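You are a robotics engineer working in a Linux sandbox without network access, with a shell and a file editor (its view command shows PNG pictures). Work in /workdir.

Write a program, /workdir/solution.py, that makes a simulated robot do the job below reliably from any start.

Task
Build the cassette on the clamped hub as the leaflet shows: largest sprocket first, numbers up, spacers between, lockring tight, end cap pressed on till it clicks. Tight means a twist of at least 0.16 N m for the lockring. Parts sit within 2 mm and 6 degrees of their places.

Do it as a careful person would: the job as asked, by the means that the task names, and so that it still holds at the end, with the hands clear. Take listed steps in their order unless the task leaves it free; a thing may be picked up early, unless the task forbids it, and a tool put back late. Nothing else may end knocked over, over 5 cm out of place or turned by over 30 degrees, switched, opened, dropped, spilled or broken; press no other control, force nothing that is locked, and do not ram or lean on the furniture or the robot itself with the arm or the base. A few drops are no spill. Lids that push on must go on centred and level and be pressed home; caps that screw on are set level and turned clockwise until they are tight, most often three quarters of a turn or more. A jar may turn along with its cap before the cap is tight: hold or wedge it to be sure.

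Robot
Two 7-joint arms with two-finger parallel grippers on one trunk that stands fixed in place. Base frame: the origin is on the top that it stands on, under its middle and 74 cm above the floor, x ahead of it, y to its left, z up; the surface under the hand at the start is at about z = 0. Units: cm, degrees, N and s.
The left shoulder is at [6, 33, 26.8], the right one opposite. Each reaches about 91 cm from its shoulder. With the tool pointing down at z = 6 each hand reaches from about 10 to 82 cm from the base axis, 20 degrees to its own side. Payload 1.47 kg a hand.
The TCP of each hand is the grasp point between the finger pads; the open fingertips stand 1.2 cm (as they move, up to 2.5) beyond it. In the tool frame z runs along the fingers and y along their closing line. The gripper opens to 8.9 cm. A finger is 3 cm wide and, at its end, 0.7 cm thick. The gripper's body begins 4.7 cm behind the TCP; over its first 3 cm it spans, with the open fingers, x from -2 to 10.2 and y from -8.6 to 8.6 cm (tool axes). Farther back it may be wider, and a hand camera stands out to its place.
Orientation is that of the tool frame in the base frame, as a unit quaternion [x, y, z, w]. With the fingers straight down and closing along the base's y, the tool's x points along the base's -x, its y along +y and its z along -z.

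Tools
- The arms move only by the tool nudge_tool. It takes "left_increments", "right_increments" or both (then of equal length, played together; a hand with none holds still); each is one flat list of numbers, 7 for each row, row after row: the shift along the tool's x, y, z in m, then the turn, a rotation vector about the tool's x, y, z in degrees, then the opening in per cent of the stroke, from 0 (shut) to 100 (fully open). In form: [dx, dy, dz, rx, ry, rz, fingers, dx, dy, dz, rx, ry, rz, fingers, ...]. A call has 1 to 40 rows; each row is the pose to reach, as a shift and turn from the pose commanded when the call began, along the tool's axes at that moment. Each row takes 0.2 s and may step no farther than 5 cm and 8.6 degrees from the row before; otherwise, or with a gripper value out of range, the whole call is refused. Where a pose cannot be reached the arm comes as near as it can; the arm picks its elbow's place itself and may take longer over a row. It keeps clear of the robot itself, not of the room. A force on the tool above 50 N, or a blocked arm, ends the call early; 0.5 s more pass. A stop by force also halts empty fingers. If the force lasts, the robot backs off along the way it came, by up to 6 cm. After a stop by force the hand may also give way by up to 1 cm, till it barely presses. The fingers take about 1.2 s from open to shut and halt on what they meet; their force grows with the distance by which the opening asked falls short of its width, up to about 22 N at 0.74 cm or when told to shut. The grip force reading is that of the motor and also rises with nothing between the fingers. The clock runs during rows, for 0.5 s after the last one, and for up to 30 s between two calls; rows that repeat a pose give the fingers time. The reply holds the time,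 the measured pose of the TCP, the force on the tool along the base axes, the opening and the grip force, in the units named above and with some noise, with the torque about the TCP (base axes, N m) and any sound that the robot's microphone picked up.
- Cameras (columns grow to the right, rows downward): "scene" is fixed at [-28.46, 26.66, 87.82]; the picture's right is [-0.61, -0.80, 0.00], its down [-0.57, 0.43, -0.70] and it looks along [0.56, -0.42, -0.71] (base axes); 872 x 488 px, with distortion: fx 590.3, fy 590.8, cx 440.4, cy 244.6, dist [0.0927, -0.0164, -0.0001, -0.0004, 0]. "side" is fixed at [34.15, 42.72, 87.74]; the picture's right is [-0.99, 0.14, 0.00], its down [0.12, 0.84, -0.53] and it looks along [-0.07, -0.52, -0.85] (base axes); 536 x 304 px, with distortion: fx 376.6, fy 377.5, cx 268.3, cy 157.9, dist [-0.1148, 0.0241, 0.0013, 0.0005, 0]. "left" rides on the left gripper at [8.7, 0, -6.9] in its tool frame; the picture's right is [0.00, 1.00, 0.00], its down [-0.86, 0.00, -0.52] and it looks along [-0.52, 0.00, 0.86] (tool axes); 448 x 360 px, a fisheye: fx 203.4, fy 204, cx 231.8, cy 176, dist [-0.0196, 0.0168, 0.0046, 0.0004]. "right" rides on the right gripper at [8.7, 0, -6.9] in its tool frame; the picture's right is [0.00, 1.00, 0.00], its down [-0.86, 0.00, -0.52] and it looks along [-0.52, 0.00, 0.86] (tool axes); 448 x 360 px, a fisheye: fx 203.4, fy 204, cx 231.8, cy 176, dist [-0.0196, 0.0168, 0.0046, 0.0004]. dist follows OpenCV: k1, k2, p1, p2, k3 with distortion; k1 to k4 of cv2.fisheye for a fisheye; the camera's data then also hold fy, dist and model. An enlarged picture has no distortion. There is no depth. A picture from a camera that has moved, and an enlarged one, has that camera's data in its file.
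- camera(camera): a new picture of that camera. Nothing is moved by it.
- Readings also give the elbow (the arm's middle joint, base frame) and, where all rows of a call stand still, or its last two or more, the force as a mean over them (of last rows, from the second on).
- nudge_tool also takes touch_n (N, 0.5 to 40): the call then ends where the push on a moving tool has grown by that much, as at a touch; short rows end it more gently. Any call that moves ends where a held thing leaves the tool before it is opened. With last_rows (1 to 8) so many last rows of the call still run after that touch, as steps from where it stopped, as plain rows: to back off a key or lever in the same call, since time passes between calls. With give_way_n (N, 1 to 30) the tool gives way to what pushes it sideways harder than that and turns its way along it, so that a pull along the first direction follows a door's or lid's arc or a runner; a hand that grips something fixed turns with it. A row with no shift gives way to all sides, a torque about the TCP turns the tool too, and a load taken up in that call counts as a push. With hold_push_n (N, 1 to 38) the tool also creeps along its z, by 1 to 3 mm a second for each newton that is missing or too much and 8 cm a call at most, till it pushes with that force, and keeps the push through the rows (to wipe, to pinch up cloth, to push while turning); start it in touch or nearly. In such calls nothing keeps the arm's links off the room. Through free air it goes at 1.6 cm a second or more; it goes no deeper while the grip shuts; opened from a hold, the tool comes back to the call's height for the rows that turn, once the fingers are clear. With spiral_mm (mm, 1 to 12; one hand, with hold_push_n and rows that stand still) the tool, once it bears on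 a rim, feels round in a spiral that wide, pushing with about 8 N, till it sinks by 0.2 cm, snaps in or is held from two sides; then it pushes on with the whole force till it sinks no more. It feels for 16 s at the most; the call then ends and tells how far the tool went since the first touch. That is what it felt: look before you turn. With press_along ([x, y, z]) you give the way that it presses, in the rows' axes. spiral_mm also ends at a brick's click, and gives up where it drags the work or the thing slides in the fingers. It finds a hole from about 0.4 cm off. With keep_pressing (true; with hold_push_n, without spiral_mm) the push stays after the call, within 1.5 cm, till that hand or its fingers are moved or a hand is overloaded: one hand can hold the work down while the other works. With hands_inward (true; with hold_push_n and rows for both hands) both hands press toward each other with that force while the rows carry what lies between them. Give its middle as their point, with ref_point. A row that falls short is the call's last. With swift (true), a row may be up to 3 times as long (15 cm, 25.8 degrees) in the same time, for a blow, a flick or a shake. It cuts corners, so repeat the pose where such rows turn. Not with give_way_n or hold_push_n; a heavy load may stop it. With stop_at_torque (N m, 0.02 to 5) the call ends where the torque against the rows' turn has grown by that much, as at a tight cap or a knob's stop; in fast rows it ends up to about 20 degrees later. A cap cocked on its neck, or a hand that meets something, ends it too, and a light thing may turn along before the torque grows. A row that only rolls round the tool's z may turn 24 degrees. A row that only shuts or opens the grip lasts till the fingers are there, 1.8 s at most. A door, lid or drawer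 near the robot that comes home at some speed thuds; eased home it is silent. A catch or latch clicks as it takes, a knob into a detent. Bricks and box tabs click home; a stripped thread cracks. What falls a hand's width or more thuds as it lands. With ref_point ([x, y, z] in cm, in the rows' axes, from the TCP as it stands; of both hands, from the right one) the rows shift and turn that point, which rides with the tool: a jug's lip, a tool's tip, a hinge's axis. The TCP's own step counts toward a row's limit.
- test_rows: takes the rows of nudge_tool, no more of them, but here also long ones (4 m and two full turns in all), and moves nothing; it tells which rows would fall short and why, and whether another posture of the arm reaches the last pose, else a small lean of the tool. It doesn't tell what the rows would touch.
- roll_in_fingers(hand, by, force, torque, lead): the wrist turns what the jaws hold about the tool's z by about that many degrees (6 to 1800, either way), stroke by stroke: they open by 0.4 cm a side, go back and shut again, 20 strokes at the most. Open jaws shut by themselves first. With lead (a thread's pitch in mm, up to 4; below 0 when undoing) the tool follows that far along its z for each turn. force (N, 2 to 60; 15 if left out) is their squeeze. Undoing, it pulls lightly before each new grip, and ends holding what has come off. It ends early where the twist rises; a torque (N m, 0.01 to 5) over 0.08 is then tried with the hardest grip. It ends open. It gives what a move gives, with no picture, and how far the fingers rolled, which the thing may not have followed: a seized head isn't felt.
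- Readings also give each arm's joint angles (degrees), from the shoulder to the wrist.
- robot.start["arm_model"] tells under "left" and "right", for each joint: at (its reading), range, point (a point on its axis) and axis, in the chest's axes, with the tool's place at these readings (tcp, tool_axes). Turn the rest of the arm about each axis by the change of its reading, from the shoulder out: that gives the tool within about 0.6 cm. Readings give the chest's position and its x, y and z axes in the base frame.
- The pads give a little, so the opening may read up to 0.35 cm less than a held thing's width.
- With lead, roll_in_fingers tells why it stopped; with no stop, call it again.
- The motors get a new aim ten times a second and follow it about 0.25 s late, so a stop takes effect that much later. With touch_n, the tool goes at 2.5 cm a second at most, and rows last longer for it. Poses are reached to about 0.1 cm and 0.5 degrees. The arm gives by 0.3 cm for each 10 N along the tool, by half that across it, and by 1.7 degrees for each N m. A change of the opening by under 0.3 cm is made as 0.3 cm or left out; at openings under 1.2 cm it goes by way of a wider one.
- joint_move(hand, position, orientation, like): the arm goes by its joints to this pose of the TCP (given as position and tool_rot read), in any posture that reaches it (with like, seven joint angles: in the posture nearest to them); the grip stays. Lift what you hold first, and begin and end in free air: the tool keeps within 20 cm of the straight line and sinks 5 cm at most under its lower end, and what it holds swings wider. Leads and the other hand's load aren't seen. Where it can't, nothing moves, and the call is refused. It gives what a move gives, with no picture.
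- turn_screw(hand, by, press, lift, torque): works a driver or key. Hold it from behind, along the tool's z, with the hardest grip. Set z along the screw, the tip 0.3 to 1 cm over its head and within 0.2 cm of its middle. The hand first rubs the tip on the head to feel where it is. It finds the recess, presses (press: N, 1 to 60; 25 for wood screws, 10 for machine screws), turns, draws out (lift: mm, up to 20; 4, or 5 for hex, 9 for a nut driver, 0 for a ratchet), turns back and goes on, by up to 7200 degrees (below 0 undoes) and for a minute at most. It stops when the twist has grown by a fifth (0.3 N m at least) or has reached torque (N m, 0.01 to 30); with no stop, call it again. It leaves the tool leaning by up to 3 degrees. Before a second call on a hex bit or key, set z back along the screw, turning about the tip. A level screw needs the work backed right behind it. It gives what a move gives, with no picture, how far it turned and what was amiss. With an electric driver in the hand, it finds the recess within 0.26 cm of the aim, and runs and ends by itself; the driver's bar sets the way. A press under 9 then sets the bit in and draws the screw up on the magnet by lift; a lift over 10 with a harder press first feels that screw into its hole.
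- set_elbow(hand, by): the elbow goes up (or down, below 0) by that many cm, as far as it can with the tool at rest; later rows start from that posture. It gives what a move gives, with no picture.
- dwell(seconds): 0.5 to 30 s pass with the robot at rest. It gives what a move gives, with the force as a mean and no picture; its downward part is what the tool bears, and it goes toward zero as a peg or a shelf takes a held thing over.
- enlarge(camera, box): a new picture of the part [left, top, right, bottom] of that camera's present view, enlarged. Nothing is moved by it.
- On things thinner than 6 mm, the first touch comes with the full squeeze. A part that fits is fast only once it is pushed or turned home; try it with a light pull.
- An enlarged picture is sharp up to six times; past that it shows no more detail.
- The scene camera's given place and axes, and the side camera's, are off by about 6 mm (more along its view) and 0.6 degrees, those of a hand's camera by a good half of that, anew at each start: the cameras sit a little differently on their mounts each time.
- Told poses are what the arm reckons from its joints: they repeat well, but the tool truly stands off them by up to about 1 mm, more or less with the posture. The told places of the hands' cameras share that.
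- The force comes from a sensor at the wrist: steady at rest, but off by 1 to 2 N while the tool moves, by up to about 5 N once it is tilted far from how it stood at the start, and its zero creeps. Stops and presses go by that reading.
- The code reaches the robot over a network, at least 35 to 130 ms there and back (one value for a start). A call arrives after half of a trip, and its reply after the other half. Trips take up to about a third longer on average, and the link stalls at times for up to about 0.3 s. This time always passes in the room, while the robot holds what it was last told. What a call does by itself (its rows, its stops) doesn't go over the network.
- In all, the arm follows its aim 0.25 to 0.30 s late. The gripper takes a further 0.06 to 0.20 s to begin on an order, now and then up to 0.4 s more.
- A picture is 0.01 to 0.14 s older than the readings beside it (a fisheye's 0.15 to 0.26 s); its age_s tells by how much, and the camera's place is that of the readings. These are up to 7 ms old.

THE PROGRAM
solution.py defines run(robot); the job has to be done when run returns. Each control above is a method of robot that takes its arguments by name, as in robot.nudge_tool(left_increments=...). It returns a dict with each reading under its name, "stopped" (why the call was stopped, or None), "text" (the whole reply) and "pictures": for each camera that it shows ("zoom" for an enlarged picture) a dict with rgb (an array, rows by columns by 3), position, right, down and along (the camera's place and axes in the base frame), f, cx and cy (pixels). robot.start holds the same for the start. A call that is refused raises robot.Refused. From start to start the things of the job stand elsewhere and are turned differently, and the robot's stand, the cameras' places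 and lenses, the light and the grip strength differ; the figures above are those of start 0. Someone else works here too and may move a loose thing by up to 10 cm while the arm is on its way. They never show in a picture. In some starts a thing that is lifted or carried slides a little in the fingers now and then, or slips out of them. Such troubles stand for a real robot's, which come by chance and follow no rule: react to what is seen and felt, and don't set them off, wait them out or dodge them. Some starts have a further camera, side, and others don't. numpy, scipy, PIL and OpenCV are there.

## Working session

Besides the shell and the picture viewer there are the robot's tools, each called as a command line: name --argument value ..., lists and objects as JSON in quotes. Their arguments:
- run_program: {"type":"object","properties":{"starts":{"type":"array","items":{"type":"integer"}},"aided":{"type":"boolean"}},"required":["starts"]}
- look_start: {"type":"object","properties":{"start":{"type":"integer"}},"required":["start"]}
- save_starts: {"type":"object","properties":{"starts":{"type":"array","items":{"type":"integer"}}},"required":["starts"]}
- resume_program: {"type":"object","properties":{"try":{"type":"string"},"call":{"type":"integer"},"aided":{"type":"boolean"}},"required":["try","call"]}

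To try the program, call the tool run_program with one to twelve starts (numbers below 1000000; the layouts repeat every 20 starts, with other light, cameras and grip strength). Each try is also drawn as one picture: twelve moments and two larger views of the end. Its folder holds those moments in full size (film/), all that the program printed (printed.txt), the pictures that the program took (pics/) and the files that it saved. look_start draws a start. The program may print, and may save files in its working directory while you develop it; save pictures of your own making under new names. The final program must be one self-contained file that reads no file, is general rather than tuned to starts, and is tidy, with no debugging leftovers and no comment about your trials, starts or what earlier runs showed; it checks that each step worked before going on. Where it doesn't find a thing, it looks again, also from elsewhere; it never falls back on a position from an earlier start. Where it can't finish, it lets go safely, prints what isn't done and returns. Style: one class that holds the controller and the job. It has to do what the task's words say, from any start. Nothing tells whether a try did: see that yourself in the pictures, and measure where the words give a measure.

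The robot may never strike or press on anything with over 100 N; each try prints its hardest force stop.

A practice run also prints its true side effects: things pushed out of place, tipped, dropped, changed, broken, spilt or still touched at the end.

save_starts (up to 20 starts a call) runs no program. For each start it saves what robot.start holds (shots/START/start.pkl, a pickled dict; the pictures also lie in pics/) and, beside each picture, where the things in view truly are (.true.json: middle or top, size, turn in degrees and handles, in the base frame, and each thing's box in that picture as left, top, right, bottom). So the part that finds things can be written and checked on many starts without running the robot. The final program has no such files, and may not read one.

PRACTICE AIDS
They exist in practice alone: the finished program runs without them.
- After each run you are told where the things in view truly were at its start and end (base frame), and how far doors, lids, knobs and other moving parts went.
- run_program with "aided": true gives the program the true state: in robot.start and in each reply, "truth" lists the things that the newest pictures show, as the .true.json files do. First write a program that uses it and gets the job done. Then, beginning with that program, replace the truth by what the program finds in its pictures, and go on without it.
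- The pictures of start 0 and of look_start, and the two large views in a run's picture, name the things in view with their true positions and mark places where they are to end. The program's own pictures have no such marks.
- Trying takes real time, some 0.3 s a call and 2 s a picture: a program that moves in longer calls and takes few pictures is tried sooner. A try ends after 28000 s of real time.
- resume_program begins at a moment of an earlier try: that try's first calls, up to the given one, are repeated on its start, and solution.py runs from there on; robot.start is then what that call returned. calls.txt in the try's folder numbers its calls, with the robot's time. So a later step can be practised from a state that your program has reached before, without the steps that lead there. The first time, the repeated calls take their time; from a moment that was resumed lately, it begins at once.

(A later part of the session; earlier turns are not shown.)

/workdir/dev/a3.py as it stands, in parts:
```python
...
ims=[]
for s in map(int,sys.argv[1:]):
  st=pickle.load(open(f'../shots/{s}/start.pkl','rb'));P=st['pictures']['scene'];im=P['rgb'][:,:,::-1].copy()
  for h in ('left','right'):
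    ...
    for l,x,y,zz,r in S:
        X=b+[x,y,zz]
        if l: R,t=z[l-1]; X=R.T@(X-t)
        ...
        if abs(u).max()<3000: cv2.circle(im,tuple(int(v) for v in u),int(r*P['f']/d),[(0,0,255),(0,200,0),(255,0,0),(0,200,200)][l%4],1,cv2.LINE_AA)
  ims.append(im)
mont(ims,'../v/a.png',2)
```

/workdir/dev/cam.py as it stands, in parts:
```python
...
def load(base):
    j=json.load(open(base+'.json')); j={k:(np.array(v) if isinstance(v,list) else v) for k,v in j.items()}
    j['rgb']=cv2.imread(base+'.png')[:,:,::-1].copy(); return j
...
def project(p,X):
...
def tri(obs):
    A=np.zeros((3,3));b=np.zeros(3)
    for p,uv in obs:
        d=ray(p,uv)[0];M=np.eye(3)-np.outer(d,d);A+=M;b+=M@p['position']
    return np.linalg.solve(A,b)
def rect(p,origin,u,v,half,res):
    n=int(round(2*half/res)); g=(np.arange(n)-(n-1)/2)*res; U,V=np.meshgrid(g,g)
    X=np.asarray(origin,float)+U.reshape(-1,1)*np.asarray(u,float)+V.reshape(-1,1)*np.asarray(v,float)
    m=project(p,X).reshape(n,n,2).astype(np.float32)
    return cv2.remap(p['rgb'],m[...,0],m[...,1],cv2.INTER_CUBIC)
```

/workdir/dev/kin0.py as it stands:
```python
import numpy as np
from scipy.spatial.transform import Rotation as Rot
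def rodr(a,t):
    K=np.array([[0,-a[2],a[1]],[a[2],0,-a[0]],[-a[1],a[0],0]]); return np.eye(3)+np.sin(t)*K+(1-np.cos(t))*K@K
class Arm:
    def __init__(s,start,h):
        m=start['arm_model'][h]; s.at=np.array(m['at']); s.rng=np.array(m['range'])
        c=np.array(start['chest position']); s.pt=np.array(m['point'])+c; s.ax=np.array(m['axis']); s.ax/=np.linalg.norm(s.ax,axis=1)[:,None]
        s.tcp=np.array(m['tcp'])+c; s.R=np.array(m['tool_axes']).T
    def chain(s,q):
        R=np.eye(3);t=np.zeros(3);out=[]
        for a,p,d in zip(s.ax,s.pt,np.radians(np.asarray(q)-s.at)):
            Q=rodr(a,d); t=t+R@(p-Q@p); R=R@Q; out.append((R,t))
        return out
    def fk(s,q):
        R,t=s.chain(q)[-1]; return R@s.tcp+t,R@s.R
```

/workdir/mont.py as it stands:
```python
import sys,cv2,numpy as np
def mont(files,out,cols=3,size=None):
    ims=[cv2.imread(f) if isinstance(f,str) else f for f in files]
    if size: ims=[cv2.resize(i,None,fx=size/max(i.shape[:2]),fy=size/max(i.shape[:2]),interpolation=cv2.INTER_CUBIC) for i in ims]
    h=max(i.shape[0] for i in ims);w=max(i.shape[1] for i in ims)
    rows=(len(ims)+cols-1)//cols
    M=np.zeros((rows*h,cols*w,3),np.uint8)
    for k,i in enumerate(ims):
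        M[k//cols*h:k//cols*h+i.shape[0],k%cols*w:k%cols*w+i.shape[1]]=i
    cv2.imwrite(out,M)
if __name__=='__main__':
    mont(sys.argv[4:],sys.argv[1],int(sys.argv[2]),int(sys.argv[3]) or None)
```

View /workdir/v/a.png

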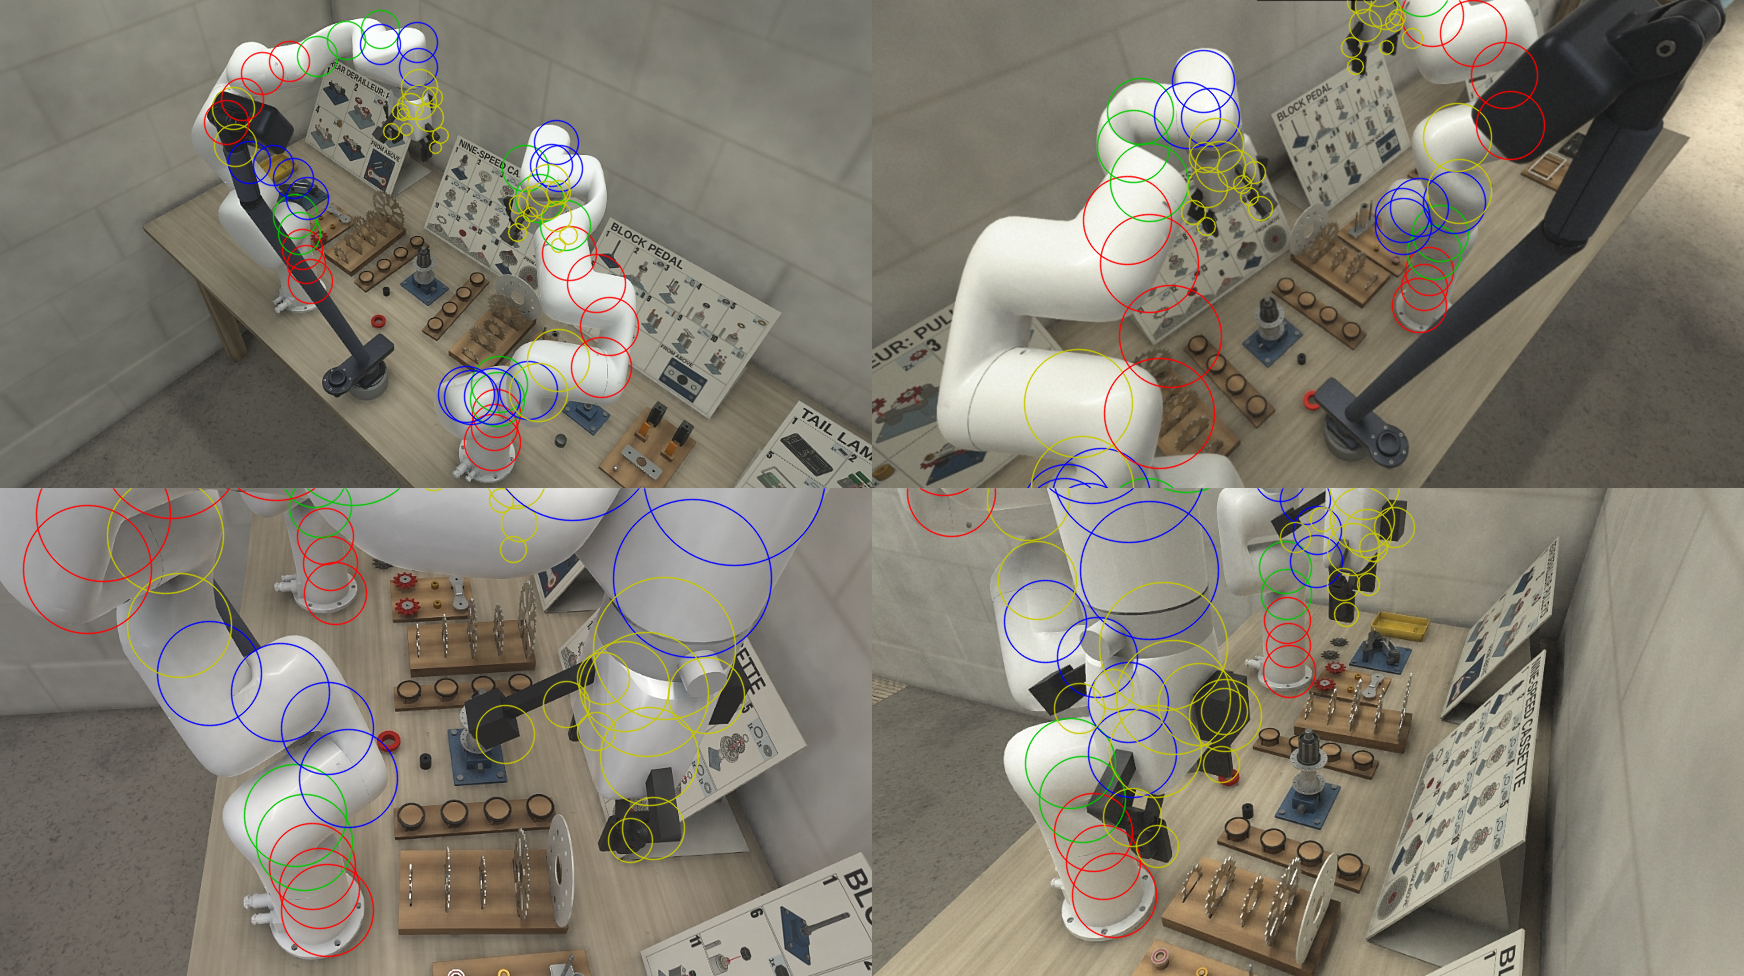

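```bash
cd /workdir/dev; python3 - <<'E'
s=open('a3.py').read()
s=s.replace("X=b+[x,y,zz]","X=b+[x,y*(1 if h=='right' else -1),zz]")
a=s.index('S=[');b=s.index('ims=[]')
s=s[:a]+'''S=[(0,0,0,0.5,6.4),(0,0,0,7,5.2),(0,0,0,14,5.2),(1,0,0,21,5.3),(1,0,-1,27,5.8),
(2,0,8.5,26.8,5.6),(2,0,9,33,5.2),(2,0,6,39.5,5.2),(2,0,0.5,42.5,5.2),(3,0,0,49,4.9),(3,5.25,0.5,56.1,5.2),
(4,5.25,-8,56.1,5),(4,1,-8.5,61.5,4.8),(4,-2.5,-6,67,4.8),(4,-2.5,-0.5,69,4.8),(5,-2.5,0,75,4.4),(5,-2.5,-2,81,4.4),(5,-2.5,-7,84.5,4.2),(5,-2.5,-7,90.35,4.4),
(6,-2.5,0.5,90.35,4.5),(6,-10.1,0,89,4.5),(6,-10.1,0,95,4.3)]
T=[(0,0,-15,4.3),(0,0,-11,4.2),(0,2.2,-7.5,3.3),(0,-2.2,-7.5,3.3),(8.9,0,-7.8,2.1),(5.5,0,-10,1.3),(-4.5,0,-9.5,2.6),(0,6.6,-4.5,2.1),(0,-6.6,-4.5,2.1),(0,4.9,-0.2,1.6),(0,-4.9,-0.2,1.6)]
'''+s[b:]
s=s.replace("  ims.append(im)","""  for x,y,z,r in [(0,0,2,4.6),(1.5,0,8,3),(-8.5,0,8,3.2),(-3,0,9,3),(-4.5,0,16,2.5),(-7,0,26,2.5),(-9.5,0,36,2.6),(-12,0,46,2.8),(-14.5,0,56,3),(-17,0,66,3)]:
        X=np.array([x,y,z]);d=(X-P['position'])@P['along']
        u=project(P,X)[0]
        if d>10 and abs(u).max()<3000: cv2.circle(im,tuple(int(v) for v in u),int(r*P['f']/d),(255,0,255),1,cv2.LINE_AA)
  ims.append(im)""").replace("'../v/a.png',2","'../v/a.png',3")
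open('a3.py','w').write(s)
E
python3 a3.py 1 3 5 13 17 2
```

```text
(no output)
```

View /workdir/v/a.png

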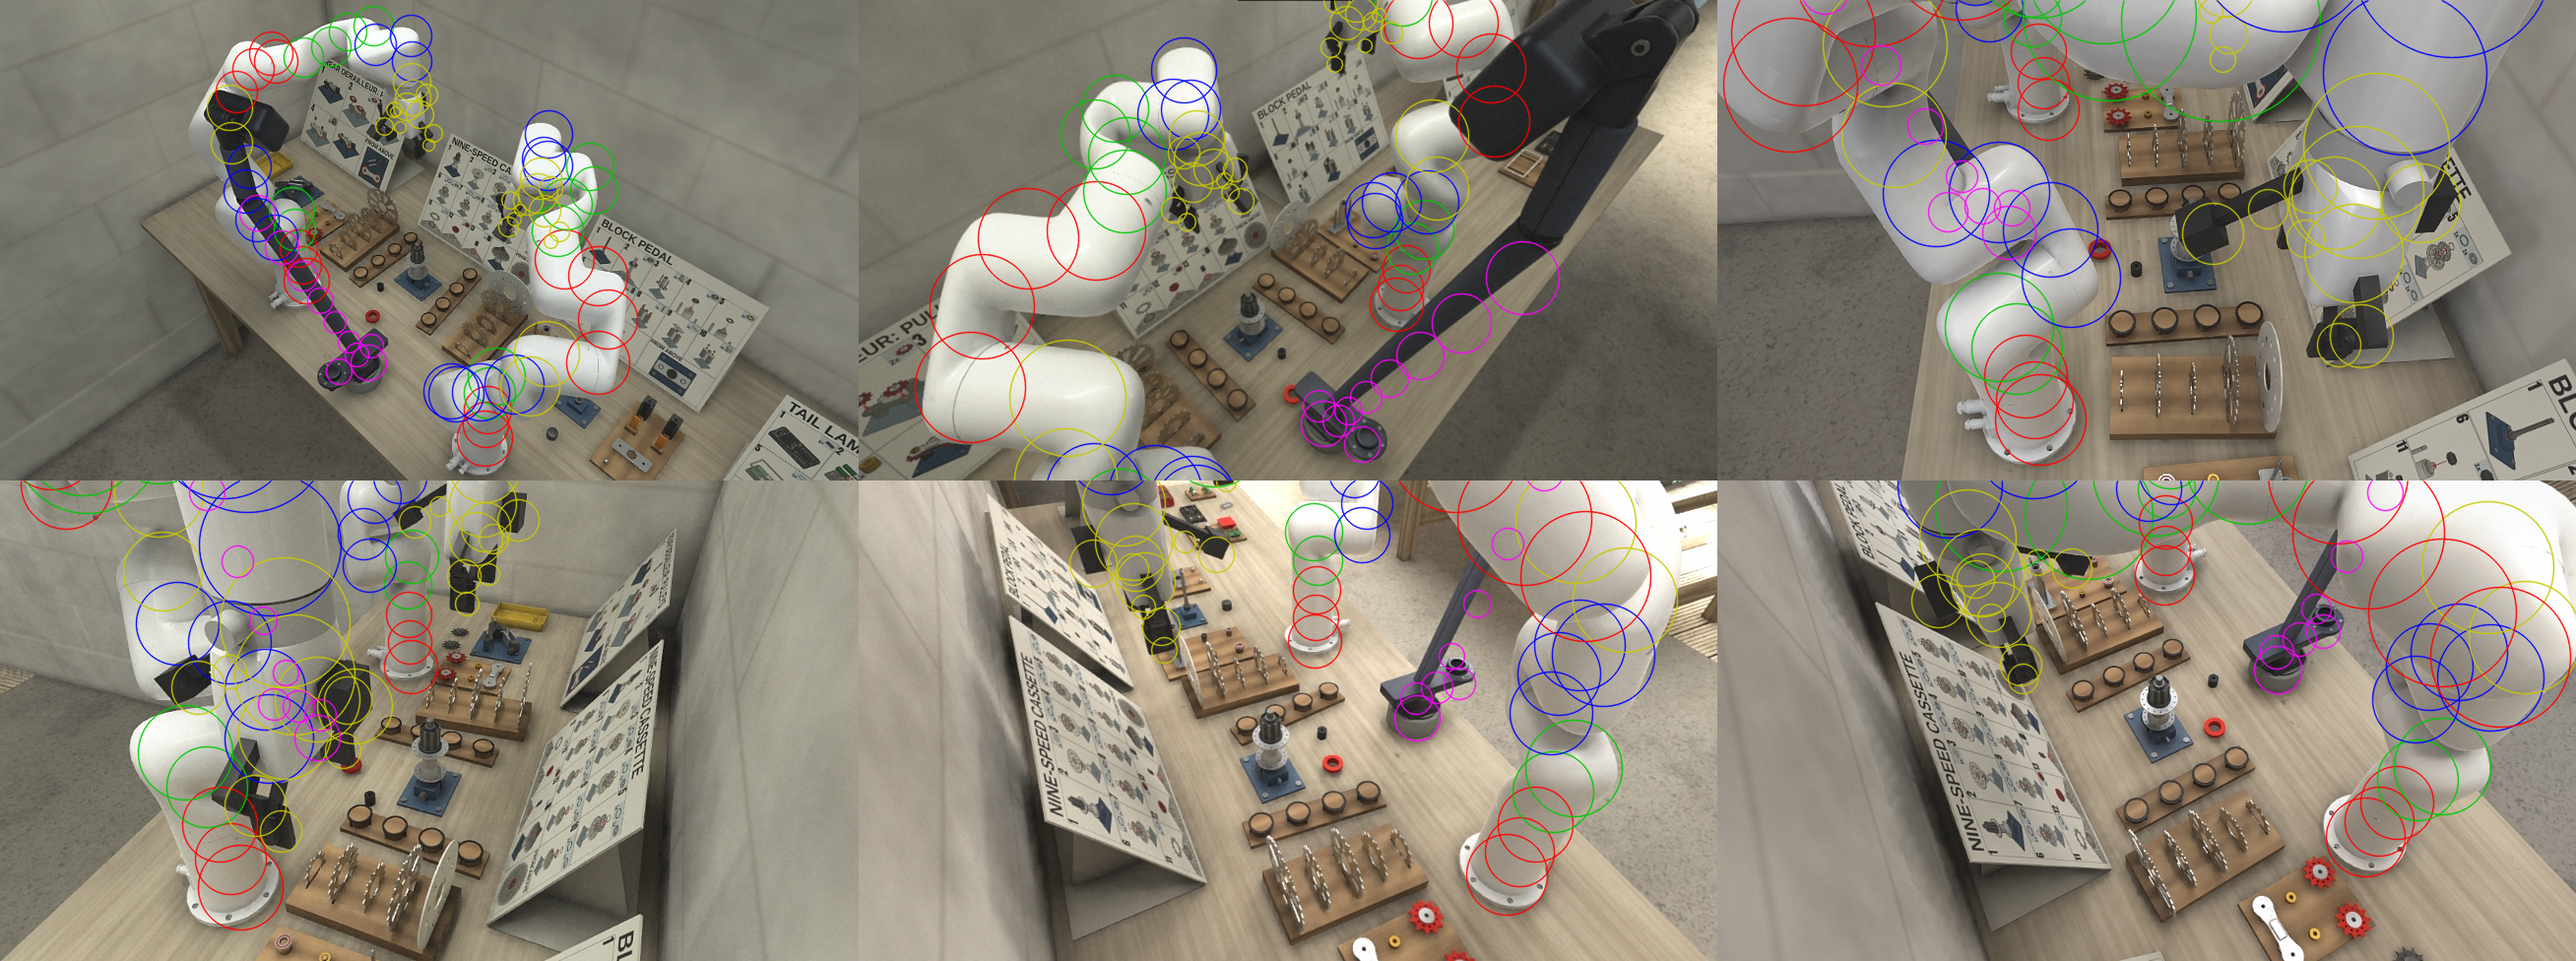

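```bash
cd /workdir/dev; cat > a4.py <<'E'
from cam import *
import sys; sys.path.insert(0,'..')
from mont import mont
np.set_printoptions(precision=2,suppress=True)
P={s:pickle.load(open(f'../shots/{s}/start.pkl','rb'))['pictures'] for s in range(20)}
sc=lambda s:P[s]['scene']
print(tri([(sc(0),(436,398)),(sc(3),(454.6,386)),(sc(17),(534.5,212)),(sc(1),(384,342))]))
print(tri([(sc(0),(463,440)),(sc(3),(483,416)),(sc(17),(575,202)),(sc(1),(370.7,367.6))]))
print(tri([(sc(0),(712,105)),(sc(3),(693,249)),(sc(1),(252,208))]))
ims=[]
for s in range(20):
    p=P[s]['left']; im=rect(p,[35,0,0.5],[0,-1,0],[-1,0,0],55,0.2)[100:450,:,::-1].copy()
    # blue plate
    a=rect(p,[35,0,0.6],[0,-1,0],[-1,0,0],55,0.1).astype(float)
    m=((a[...,2]-a[...,0])>18).astype(np.uint8); m=cv2.morphologyEx(m,cv2.MORPH_CLOSE,np.ones((15,15)))
    best=None
    for c in cv2.findContours(m,cv2.RETR_EXTERNAL,cv2.CHAIN_APPROX_SIMPLE)[0]:
        (u,v),(w,h),an=cv2.minAreaRect(c); x=35-(v-549.5)*.1;y=-(u-549.5)*.1
        if abs(y)<22 and x<42 and w*h>3000: print(s,round(x,1),round(y,1),round(w*.1,1),round(h*.1,1),round(an,1))
    for x in range(0,70,10):
        v=int((35-x)/.2+275-100); cv2.line(im,(0,v),(550,v),(0,0,255),1); cv2.putText(im,str(x),(2,v-2),0,.4,(0,0,255))
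    cv2.putText(im,str(s),(250,20),0,.7,(0,255,0),2)
    ims.append(im)
mont(ims,'../v/a.png',4)
E
python3 a4.py
```

```text
[ 6.08 -0.83 10.4 ]
[-1.11 -1.21  8.98]
[-16.97  -0.36  70.02]
0 23.5 -7.5 10.2 4.4 33.5
4 36.0 15.6 7.6 10.3 90.0
5 29.0 -8.2 10.5 6.9 27.4
6 35.2 15.6 10.1 7.5 3.6
11 35.5 6.2 7.6 10.2 90.0
14 34.9 15.8 6.4 10.5 88.8
15 30.2 11.0 7.8 10.5 90.0
16 35.3 -14.3 10.2 6.2 0.7
17 30.7 1.1 7.9 10.5 90.0
18 35.7 16.0 7.7 10.4 90.0
19 30.4 -3.5 10.5 7.8 2.5
```

View /workdir/v/a.png

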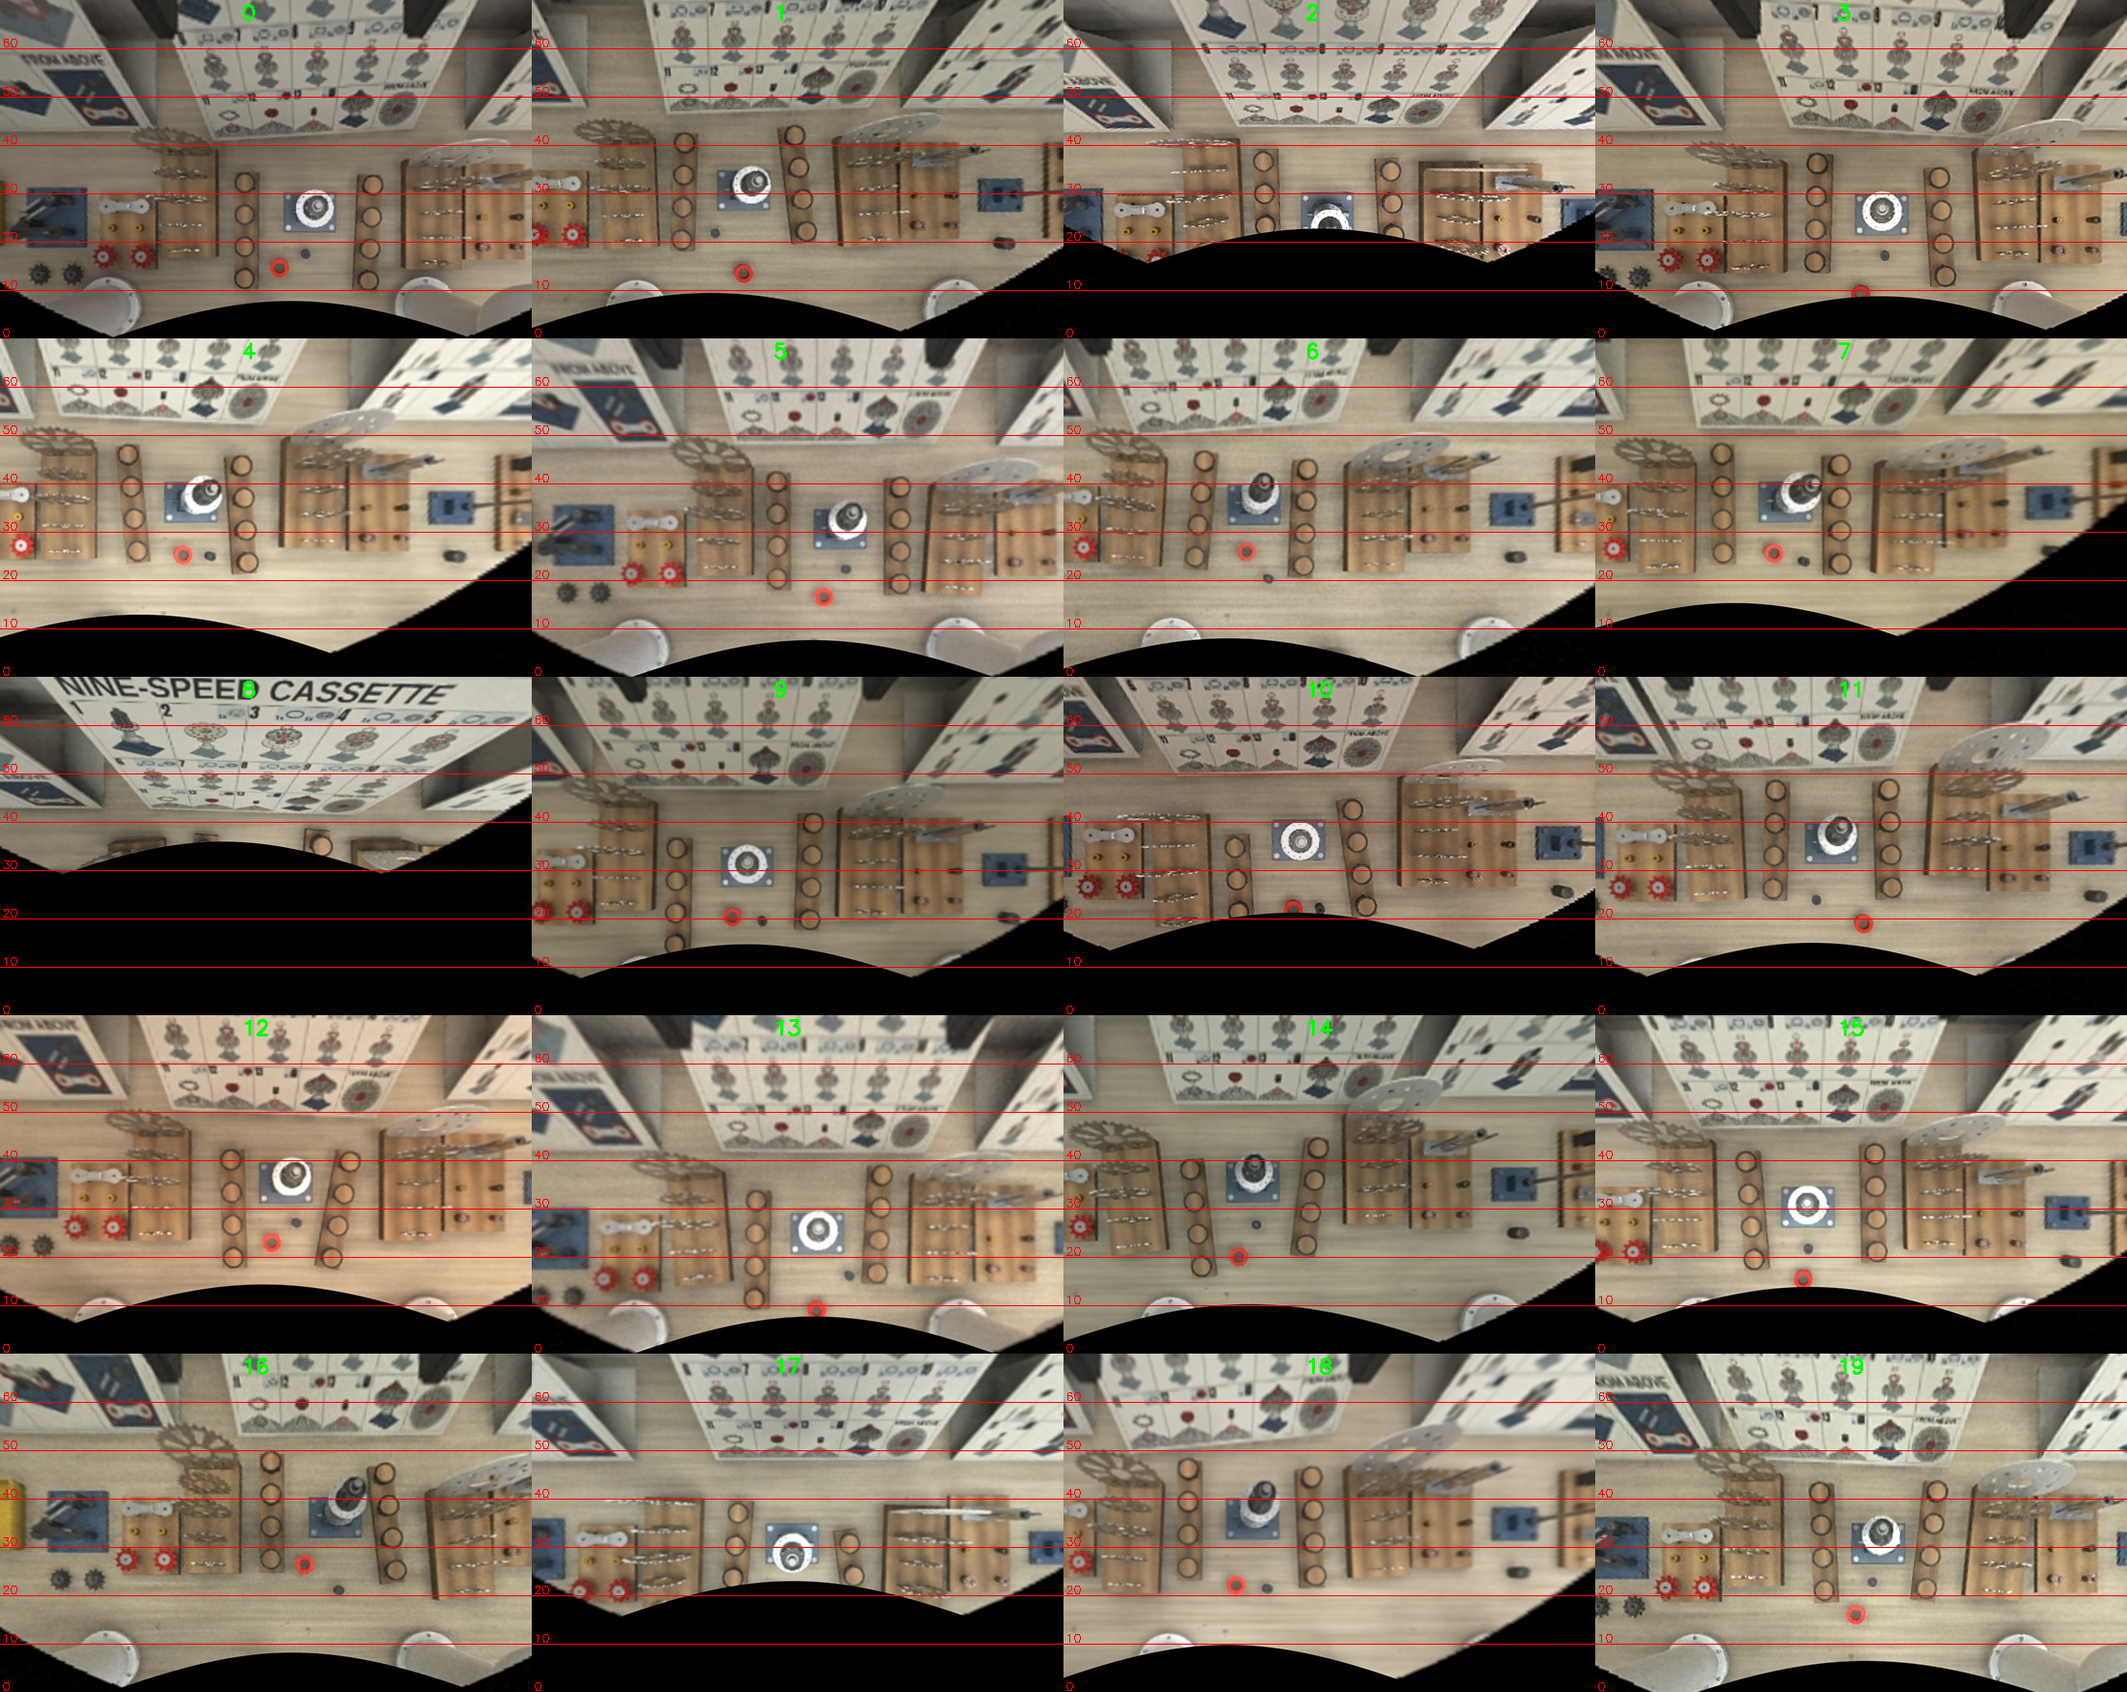

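```bash
cd /workdir/dev; cat > core1.py <<'E'
import numpy as np, cv2, pickle, time
from scipy.spatial.transform import Rotation as Rot
HANDS=('left','right')
CAM_P=np.array([8.7,0,-6.9]); CAM_R=np.array([[0,1,0],[-0.8555,0,-0.5178],[-0.5178,0,0.8555]]).T
UP=np.array([0,0,1.])
LINKS=[(0,0,0,0.5,6.4),(0,0,0,7,5.2),(0,0,0,14,5.2),(1,0,0,21,5.3),(1,0,-1,27,5.8),
(2,0,8.5,26.8,5.6),(2,0,9,33,5.2),(2,0,6,39.5,5.2),(2,0,0.5,42.5,5.2),(3,0,0,49,4.9),(3,5.25,0.5,56.1,5.2),
(4,5.25,-8,56.1,5),(4,1,-8.5,61.5,4.8),(4,-2.5,-6,67,4.8),(4,-2.5,-0.5,69,4.8),(5,-2.5,0,75,4.4),(5,-2.5,-2,81,4.4),(5,-2.5,-7,84.5,4.2),(5,-2.5,-7,90.35,4.4),
(6,-2.5,0.5,90.35,4.5),(6,-10.1,0,89,4.5),(6,-10.1,0,95,4.3)]
TOOL=[(0,0,-15,4.3),(0,0,-11,4.2),(0,2.2,-7.5,3.3),(0,-2.2,-7.5,3.3),(8.9,0,-7.8,2.1),(5.5,0,-10,1.3),(-4.5,0,-9.5,2.6)]
MAST=[(0,0,2,4.8),(3.5,0,8.5,3.2),(-1,0,8.5,3.4),(-8,0,8.5,3.4)]+[(-1.1-0.26*(z-9),0,z,2.8) for z in range(13,70,4)]+[(-18,0,74,5),(-19,0,82,7),(-15,0,90,9)]
def unit(v):
    v=np.asarray(v,float); return v/np.linalg.norm(v)
def frame(z,x):
    z=unit(z); x=np.asarray(x,float); x=unit(x-z*(x@z)); return np.column_stack([x,np.cross(z,x),z])
def skew(a): return np.array([[0,-a[2],a[1]],[a[2],0,-a[0]],[-a[1],a[0],0]])
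def azi(a): return np.array([np.cos(np.radians(a)),np.sin(np.radians(a)),0])
class Ctl:
    def __init__(s,robot,start=None):
        s.r=robot; s.last=start or robot.start; s.grip={'left':100,'right':100}; s.rng=np.random.default_rng(0)
        s.arm={h:s.model(h) for h in HANDS}; s.balls=np.array(MAST,float); s.boxes=[]; s.load={h:np.zeros((0,4)) for h in HANDS}
        s.cam={h:(CAM_P,CAM_R) for h in HANDS}
    def model(s,h):
        base=np.array([6,33 if h=='left' else -33,0.]); m=-1 if h=='left' else 1
        pt=np.array([[0,0,26.8],[0,0,26.8],[0,0,56.1],[5.25,0,56.1],[-2.5,0,90.35],[-2.5,0,90.35],[-10.1,0,100.05]])+base
        ax=np.array([[0,0,m],[0,1,0],[0,0,m],[0,1,0],[0,0,m],[0,1,0],[0,0,m]],float)
        L=np.array(LINKS,float)
        return dict(pt=pt,ax=ax,K=np.array([skew(a) for a in ax]),tcp=base+[-10.1,0,115.03],R=np.diag([-1.,-1,1]),
            rng=np.array([[-175,175],[-116,118],[-175,175],[-3,181],[-175,175],[-95,178],[-175,175.]]),link=L[:,0].astype(int),c=L[:,1:4]*[1,m,1]+base,r=L[:,4])
    def chain(s,h,q):
        a=s.arm[h]; q=np.radians(np.atleast_2d(q)); n=len(q)
        R=np.empty((n,8,3,3)); t=np.zeros((n,8,3)); R[:,0]=np.eye(3)
        Q=np.eye(3)+np.sin(q)[...,None,None]*a['K']+(1-np.cos(q))[...,None,None]*(a['K']@a['K'])
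        d=a['pt']-np.einsum('njab,jb->nja',Q,a['pt'])
        for j in range(7):
            t[:,j+1]=t[:,j]+np.einsum('nab,nb->na',R[:,j],d[:,j]); R[:,j+1]=R[:,j]@Q[:,j]
        return R,t
    def fk(s,h,q):
        R,t=s.chain(h,q); a=s.arm[h]; return R[:,7]@a['tcp']+t[:,7],R[:,7]@a['R']
    def ik(s,h,p,Rg,q,iters=40,margin=6):
        a=s.arm[h]; q=np.array(np.atleast_2d(q),float)
        for _ in range(iters):
            R,t=s.chain(h,q); tcp=R[:,7]@a['tcp']+t[:,7]
            e=np.hstack([(p-tcp)/30,Rot.from_matrix(Rg@(R[:,7]@a['R']).transpose(0,2,1)).as_rotvec()])
            if np.abs(e).max()<1e-5: break
            w=np.einsum('njab,jb->nja',R[:,:7],a['ax']); o=np.einsum('njab,jb->nja',R[:,:7],a['pt'])+t[:,:7]
            J=np.concatenate([np.cross(w,tcp[:,None]-o)/30,w],2)
            dq=np.degrees(J@np.linalg.solve(J.transpose(0,2,1)@J+1e-3*np.eye(6),e[...,None]))[...,0]
            q=np.clip(q+dq/np.maximum(1,np.abs(dq).max(1,keepdims=True)/30),a['rng'][:,0]+margin,a['rng'][:,1]-margin)
        return q,np.abs(e).max(1)<1e-3
    def toolballs(s,h,w=None):
        w=(s.grip[h]*0.089 if w is None else w)/2
        F=[(x,g*y,z,r) for g in (1,-1) for x,y,z,r in [(0,3.6+0.68*w,-4.6,2.1),(0,w+1.2,-1.6,1.7),(0,w+0.5,0.6,1.5)]]
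        return np.vstack([TOOL,F,s.load[h]])
    def spheres(s,h,q,w=None):
        a=s.arm[h]; R,t=s.chain(h,q); T=s.toolballs(h,w)
        link=np.r_[a['link'],[7]*len(T)]; c=np.vstack([a['c'],a['tcp']+T[:,:3]@a['R'].T])
        return np.einsum('nkab,kb->nka',R[:,link],c)+t[:,link],np.r_[a['r'],T[:,3]],link
    def joints(s,h): return np.array(s.last[h+'_joint angles'],float)
    def clearance(s,h,q,w=None,other=True,tips=True):
        c,r,link=s.spheres(h,q,w); o=HANDS[h=='left']
        oc,orr,ol=s.spheres(o,s.joints(o) if isinstance(other,bool) else other)
        keep=(ol<2) if other is False else (ol>=0)
        B=np.vstack([s.balls,np.c_[oc[0],orr][keep]])
        mv=link>=2
        if not tips: mv[len(LINKS)+len(TOOL):]&=np.isin(np.arange(len(r)-len(LINKS)-len(TOOL)),[0,3])
        cm,rm=c[:,mv],r[mv]
        d=(np.sqrt(np.maximum(0,(cm**2).sum(2)[...,None]+(B[:,:3]**2).sum(1)-2*cm@B[:,:3].T))-rm[:,None]-B[:,3]).min((1,2))
        d=np.minimum(d,(cm[...,2]-rm).min(1))
        for p,R,half in s.boxes:
            e=np.abs((cm-p)@R)-half
            d=np.minimum(d,(np.linalg.norm(np.maximum(e,0),axis=2)+np.minimum(e.max(2),0)-rm).min(1))
        i,j=np.nonzero((link[None]-link[:,None]>=3)&~((link[:,None]==4)&(link[None]==7)&False))
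        return np.minimum(d,(np.linalg.norm(c[:,i]-c[:,j],axis=2)-r[i]-r[j]).min(1))
    def postures(s,h,p,R,n=48):
        a=s.arm[h]; seeds=s.rng.uniform([-150,-70,-120,40,-170,0,-170],[150,90,120,170,170,150,170],(n,7)); seeds[0]=s.joints(h)
        q,ok=s.ik(h,np.asarray(p,float),R,seeds); return q[ok]
    def best(s,h,p,R,near=None,**kw):
        q=s.postures(h,p,R,96); near=s.joints(h) if near is None else near
        if not len(q): raise RuntimeError('no ik')
        c=s.clearance(h,q,**kw); a=s.arm[h]['rng']; lim=np.minimum(q-a[:,0],a[:,1]-q).min(1)
        sc=np.minimum(c,3)*60+np.minimum(lim,30)*2-np.linalg.norm(q-near,axis=1)*0.5
        k=sc.argmax(); return q[k],c[k]
    def free(s,h,q0,q1,m):
        n=int(np.abs(q1-q0).max()/2.5)+2; q=q0+np.linspace(0,1,n)[:,None]*(q1-q0)
        p=s.fk(h,q)[0]; line=p[0]+np.linspace(0,1,n)[:,None]*(p[-1]-p[0])
        if p[:,2].min()<min(p[0,2],p[-1,2])-4 or np.linalg.norm(p-line,axis=1).max()>17: return False
        return s.clearance(h,q).min()>=m
    def route(s,h,goal,m=1.5):
        q0=s.joints(h); m=min(m,s.clearance(h,[q0,goal]).min()-0.2)
        if s.free(h,q0,goal,m): return [goal]
        trees=[([q0],[-1]),([goal],[-1])]; a=s.arm[h]['rng']
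        for it in range(1500):
            A,B=trees[it%2],trees[1-it%2]
            x=np.clip(q0+s.rng.uniform()*(goal-q0)+s.rng.normal(0,25+it/15,7),a[:,0]+6,a[:,1]-6)
            i=np.linalg.norm(np.array(A[0])-x,axis=1).argmin(); d=x-A[0][i]; x=A[0][i]+d*min(1,45/np.abs(d).max())
            if not s.free(h,A[0][i],x,m): continue
            A[0].append(x);A[1].append(i); j=np.linalg.norm(np.array(B[0])-x,axis=1).argmin()
            if s.free(h,x,B[0][j],m):
                def back(T,k): return [] if k<0 else [T[0][k]]+back(T,T[1][k])
                path=back(A,len(A[0])-1)[::-1]+back(B,j); path=path[::-1] if it%2 else path
                out=[];i=0
                while i<len(path)-1:
                    i=next(j for j in range(len(path)-1,i,-1) if j==i+1 or s.free(h,path[i],path[j],m)); out.append(path[i])
                return out
        raise RuntimeError('no route')
    def goq(s,h,goal):
        for q in s.route(h,goal):
            p,R=s.fk(h,q); t=s.last['t']; q0=s.joints(h)
            s.last=s.r.joint_move(hand=h,position=[float(v) for v in p[0]],orientation=[float(v) for v in Rot.from_matrix(R[0]).as_quat()],like=[float(v) for v in q])
            print('jm',h,np.round(p[0],1),np.round(q),'dq',np.round(s.joints(h)-q,1),'maxdq',round(np.abs(q-q0).max()),'dt',round(s.last['t']-t,1),s.last['stopped'],'err',np.round(s.pose(h)[0]-p[0],2))
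    def go(s,h,p,R,**kw):
        q,c=s.best(h,p,R,**kw); print('go',h,np.round(p,1),'clear',round(c,1)); s.goq(h,q)
    def pose(s,h):
        return np.array(s.last[h+'_position'],float),Rot.from_quat(s.last[h+'_tool_rot']).as_matrix()
    def rows(s,h,p,R,step=3.5,turn=7.5,grip=None):
        p0,R0=s.pose(h); d=R0.T@(np.asarray(p,float)-p0); rv=Rot.from_matrix(R0.T@R).as_rotvec(degrees=True)
        n=int(max(1,np.ceil(np.linalg.norm(d)/step),np.ceil(np.linalg.norm(rv)/turn)))
        g=s.grip[h] if grip is None else grip
        return [[*(d*k/n/100),*(rv*k/n),g] for k in range(1,n+1)]
    def move(s,h,p,R,step=3.5,turn=7.5,grip=None,hold=1,**kw):
        rows=s.rows(h,p,R,step,turn,grip); rows+= [rows[-1]]*hold
        if grip is not None: s.grip[h]=grip
        s.last=s.r.nudge_tool(**{h+'_increments':[float(v) for r in rows for v in r]},**kw)
        q,Q=s.pose(h)
        print('move',h,np.round(p,2),'err',np.round(q-p,2),round(np.degrees(Rot.from_matrix(Q.T@R).magnitude()),2),s.last['stopped'],'F',s.last[h+'_ft_force'],'M',s.last[h+'_moment'],'J',s.last[h+'_joint angles'],'t',s.last['t'])
        return s.last
    def setgrip(s,h,g,n=1):
        s.grip[h]=g; s.last=s.r.nudge_tool(**{h+'_increments':[0,0,0,0,0,0,g]*n})
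        print('grip',h,g,s.last[h+'_gripper_width'],s.last[h+'_gripper_force'],'F',s.last[h+'_ft_force'],s.last['stopped'],'t',s.last['t'])
    def campose(s,pos,target,down):
        along=unit(np.asarray(target,float)-pos); dn=np.asarray(down,float); dn=unit(dn-along*(dn@along))
        C=np.column_stack([np.cross(dn,along),dn,along]); R=C@CAM_R.T
        return np.asarray(pos,float)-R@CAM_P,R
    def zoom(s,h,half=37,c=(232,176)):
        s.last=s.r.enlarge(camera=h,box=[int(c[0]-half),int(c[1]-half),int(c[0]+half),int(c[1]+half)]); return s.last['pictures']['zoom']
    def room(s,H):
        I=np.eye(3); x,y=H[:2]; lean=Rot.from_euler('y',33,degrees=True).as_matrix()
        s.boxes=[(np.array([x+14,y,0])+lean@[10,0,15],lean,np.array([10,150,15.])),(np.array([x+41,0,50]),I,np.array([8,150,60.])),(np.array([x,y,7.8]),I,np.array([3,3,7.9])),
           (np.array([x,y,0]),I,np.array([16,150,3.])),(np.array([x+3,y-45,0]),I,np.array([10,14,11.])),(np.array([x,y+50,0]),I,np.array([10,14,6.]))]
E
cat > e2.py <<'E'
def run(robot):
    c=Ctl(robot); H=np.array([26,-9,14.2]); c.room(H)
    c.boxes+=[(np.array([28,16,0]),np.eye(3),np.array([11,7,14.])),(np.array([25,-34,0]),np.eye(3),np.array([11,7,15.]))]
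    log=[]
    T=np.array([32,8,30.]); R=frame([0,0,-1],[0,1,0]); c.go('left',T,R)
    p,Q=c.campose(T+[0,-28,4],T+[0,0,4],[0,0,-1]); c.go('right',p,Q)
    for g in (100,50,15,0):
        c.setgrip('left',g); z=c.zoom('right',70); log.append((c.pose('left'),z))
    z=c.zoom('right',37,(232,205)); log.append((c.pose('left'),z))
    c.go('left',T,frame([0,0,-1],[-1,0,0])); z=c.zoom('right',85); log.append((c.pose('left'),z))
    c.last=robot.camera(camera='left')
    pickle.dump(log,open('log.pkl','wb'))
E
cat core1.py e2.py > ../solution.py; python3 -c "
from core1 import *
st=pickle.load(open('../shots/0/start.pkl','rb'));c=Ctl(None,st);c.room([26,-9])
for h in HANDS: print(c.fk(h,c.joints(h)),st[h+'_position'],c.clearance(h,c.joints(h)))
t=time.time();T=np.array([32,8,30.]); R=frame([0,0,-1],[0,1,0]);q,cl=c.best('left',T,R);print(q,cl,time.time()-t,c.route('left',q));c.last['left_joint angles']=q
p,Q=c.campose(T+[0,-28,4],T+[0,0,4],[0,0,-1]);q,cl=c.best('right',p,Q);print(q,cl,time.time()-t,c.route('right',q),time.time()-t)
"
```

```text
(array([[31.57401347, -5.14185006, 39.34985282]]), array([[[-9.99999994e-01, -7.04743365e-05, -7.94797225e-05],
        [-7.04847041e-05,  9.99999989e-01,  1.30448323e-04],
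        [ 7.94705284e-05,  1.30453924e-04, -9.99999988e-01]]])) [31.64, -5.13, 39.35] [18.98222549]
(array([[ 33.80208369, -46.81641916,  37.94454929]]), array([[[-9.99998584e-01, -7.23460974e-04, -1.51945402e-03],
        [-7.24092744e-04,  9.99999652e-01,  4.15278541e-04],
        [ 1.51915305e-03,  4.16378179e-04, -9.99998759e-01]]])) [33.83, -46.78, 37.93] [15.01941935]
[-34.73377444 -51.37206901  53.2365914  124.4839133   38.7676093
  91.83195935  96.618277  ] 9.450751033161929 0.02139759063720703 [array([-34.73377444, -51.37206901,  53.2365914 , 124.4839133 ,
        38.7676093 ,  91.83195935,  96.618277  ])]
[ -27.48474547    7.65041196   23.68136351  159.93559483   93.15189607
  118.20940425 -164.94434159] 4.648159629203402 0.04703974723815918 [array([ -27.48474547,    7.65041196,   23.68136351,  159.93559483,
         93.15189607,  118.20940425, -164.94434159])] 0.05268740653991699
```

run_program --starts '[0]'

```text
start 0: the program crashed; ended at 8 s after 3 calls; force stops 0; side effects: none; picture: runs/004_start0/film.png
truly, at the start (base frame, cm): spoke guard middle [35.2, -34.0, 7.7], turned -90.0 degrees; shiny thirty-two-tooth sprocket middle [37.6, 15.8, 7.3], turned -90.0 degrees; sprocket spacer middle [12.4, 4.3, 2.7], turned -90.0 degrees; shiny twenty-eight-tooth sprocket middle [30.3, -34.0, 6.5], turned -90.0 degrees; sprocket spacer middle [11.9, -20.6, 2.7], turned -93.0 degrees; shiny twenty-five-tooth sprocket middle [27.9, 15.8, 5.9], turned -90.0 degrees; sprocket spacer middle [18.8, 4.2, 2.7], turned -90.0 degrees; shiny twenty-two-tooth sprocket middle [32.7, 15.8, 5.3], turned -90.0 degrees; sprocket spacer middle [18.3, -20.9, 2.7], turned -93.0 degrees; shiny twenty-tooth sprocket middle [20.6, -34.0, 4.9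], turned -90.0 degrees; sprocket spacer middle [25.2, 4.2, 2.7], turned -90.0 degrees; shiny eighteen-tooth sprocket middle [23.1, 15.7, 4.5], turned -90.0 degrees; sprocket spacer middle [24.7, -21.2, 2.7], turned -93.0 degrees; shiny sixteen-tooth sprocket middle [25.4, -34.0, 4.1], turned -90.0 degrees; sprocket spacer middle [31.6, 4.2, 2.7], turned -90.0 degrees; shiny fourteen-tooth sprocket middle [18.2, 15.7, 3.7], turned -90.0 degrees
truly, at the end (base frame, cm): spoke guard middle [35.2, -34.0, 7.7], turned -90.0 degrees; shiny thirty-two-tooth sprocket middle [37.6, 15.8, 7.3], turned -90.0 degrees; sprocket spacer middle [12.4, 4.3, 2.7], turned -90.0 degrees; shiny twenty-eight-tooth sprocket middle [30.3, -34.0, 6.5], turned -90.0 degrees; sprocket spacer middle [11.9, -20.6, 2.7], turned -93.0 degrees; shiny twenty-five-tooth sprocket middle [27.9, 15.8, 5.9], turned -90.0 degrees; sprocket spacer middle [18.8, 4.2, 2.7], turned -90.0 degrees; shiny twenty-two-tooth sprocket middle [32.7, 15.8, 5.3], turned -90.0 degrees; sprocket spacer middle [18.3, -20.9, 2.7], turned -93.0 degrees; shiny twenty-tooth sprocket middle [20.6, -34.0, 4.9], turned -90.0 degrees; sprocket spacer middle [25.2, 4.2, 2.7], turned -90.0 degrees; shiny eighteen-tooth sprocket middle [23.1, 15.7, 4.5], turned -90.0 degrees; sprocket spacer middle [24.7, -21.2, 2.7], turned -93.0 degrees; shiny sixteen-tooth sprocket middle [25.4, -34.0, 4.1], turned -90.0 degrees; sprocket spacer middle [31.6, 4.2, 2.7], turned -90.0 degrees; shiny fourteen-tooth sprocket middle [18.2, 15.7, 3.7], turned -90.0 degrees
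go left [32.  8. 30.] clear 8.9
jm left [32.  8. 30.] [-35. -51.  53. 124.  39.  92.  97.] dq [ 1.5  1.2 -0.3  0.3 -1.1 -1.2  1.1] maxdq 221 dt 5.1 None err [ 0.   -0.05 -0.02]
go right [32.  -9.6 30.1] clear -2.8
jm right [21.2 -5.5 27.3] [-63.   1.  88. 128.  45. 108.  67.] dq [ 5.   0.8 -4.6 -0.1 -0.4 -0.4  0.1] maxdq 74 dt 2.4 None err [-0.01  0.05  0.01]
Traceback (most recent call last):
  File "solution.py", line 146, in run
    p,Q=c.campose(T+[0,-28,4],T+[0,0,4],[0,0,-1]); c.go('right',p,Q)
                                                   ~~~~^^^^^^^^^^^^^
  File "solution.py", line 113, in go
    q,c=s.best(h,p,R,**kw); print('go',h,np.round(p,1),'clear',round(c,1)); s.goq(h,q)
                                                                            ~~~~~^^^^^
  File "solution.py", line 110, in goq
    s.last=s.r.joint_move(hand=h,position=[float(v) for v in p[0]],orientation=[float(v) for v in Rot.from_matrix(R[0]).as_quat()],like=[float(v) for v in q])
           ~~~~~~~~~~~~~~^^^^^^^^^^^^^^^^^^^^^^^^^^^^^^^^^^^^^^^^^^^^^^^^^^^^^^^^^^^^^^^^^^^^^^^^^^^^^^^^^^^^^^^^^^^^^^^^^^^^^^^^^^^^^^^^^^^^^^^^^^^^^^^^^^^^^
Refused: it found no way there; nothing moved
```

```bash
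cd /workdir/dev; sed -i 's/T=np.array(\[32,8,30.\])/T=np.array([34,10,40.])/' e2.py; cat core1.py e2.py > ../solution.py; python3 -c "
from core1 import *
st=pickle.load(open('../shots/0/start.pkl','rb'));c=Ctl(None,st);c.room([26,-9])
c.boxes+=[(np.array([28,16,0]),np.eye(3),np.array([11,7,14.])),(np.array([25,-34,0]),np.eye(3),np.array([11,7,15.]))]
t=time.time();T=np.array([34,10,40.]); R=frame([0,0,-1],[0,1,0]);q,cl=c.best('left',T,R);print(q,cl,time.time()-t,c.route('left',q));c.last['left_joint angles']=q
p,Q=c.campose(T+[0,-28,4],T+[0,0,4],[0,0,1]);q,cl=c.best('right',p,Q);print(q,cl,time.time()-t,c.route('right',q),time.time()-t)
"; sed -i 's/T+\[0,0,4\],\[0,0,-1\])/T+[0,0,4],[0,0,1])/' e2.py; cat core1.py e2.py > ../solution.py
```

```text
[-35.26797401 -39.47367206  47.18337006 107.25938943  28.31946005
 100.57895887 100.18011071] 8.90233325200288 0.023622512817382812 [array([-35.26797401, -39.47367206,  47.18337006, 107.25938943,
        28.31946005, 100.57895887, 100.18011071])]
[-20.06972729 -40.14424324  17.47909653 127.36226665  69.95450424
  96.08733614  87.97664264] 7.40052488440036 0.05019021034240723 [array([-20.06972729, -40.14424324,  17.47909653, 127.36226665,
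        69.95450424,  96.08733614,  87.97664264])] 0.051999568939208984
```

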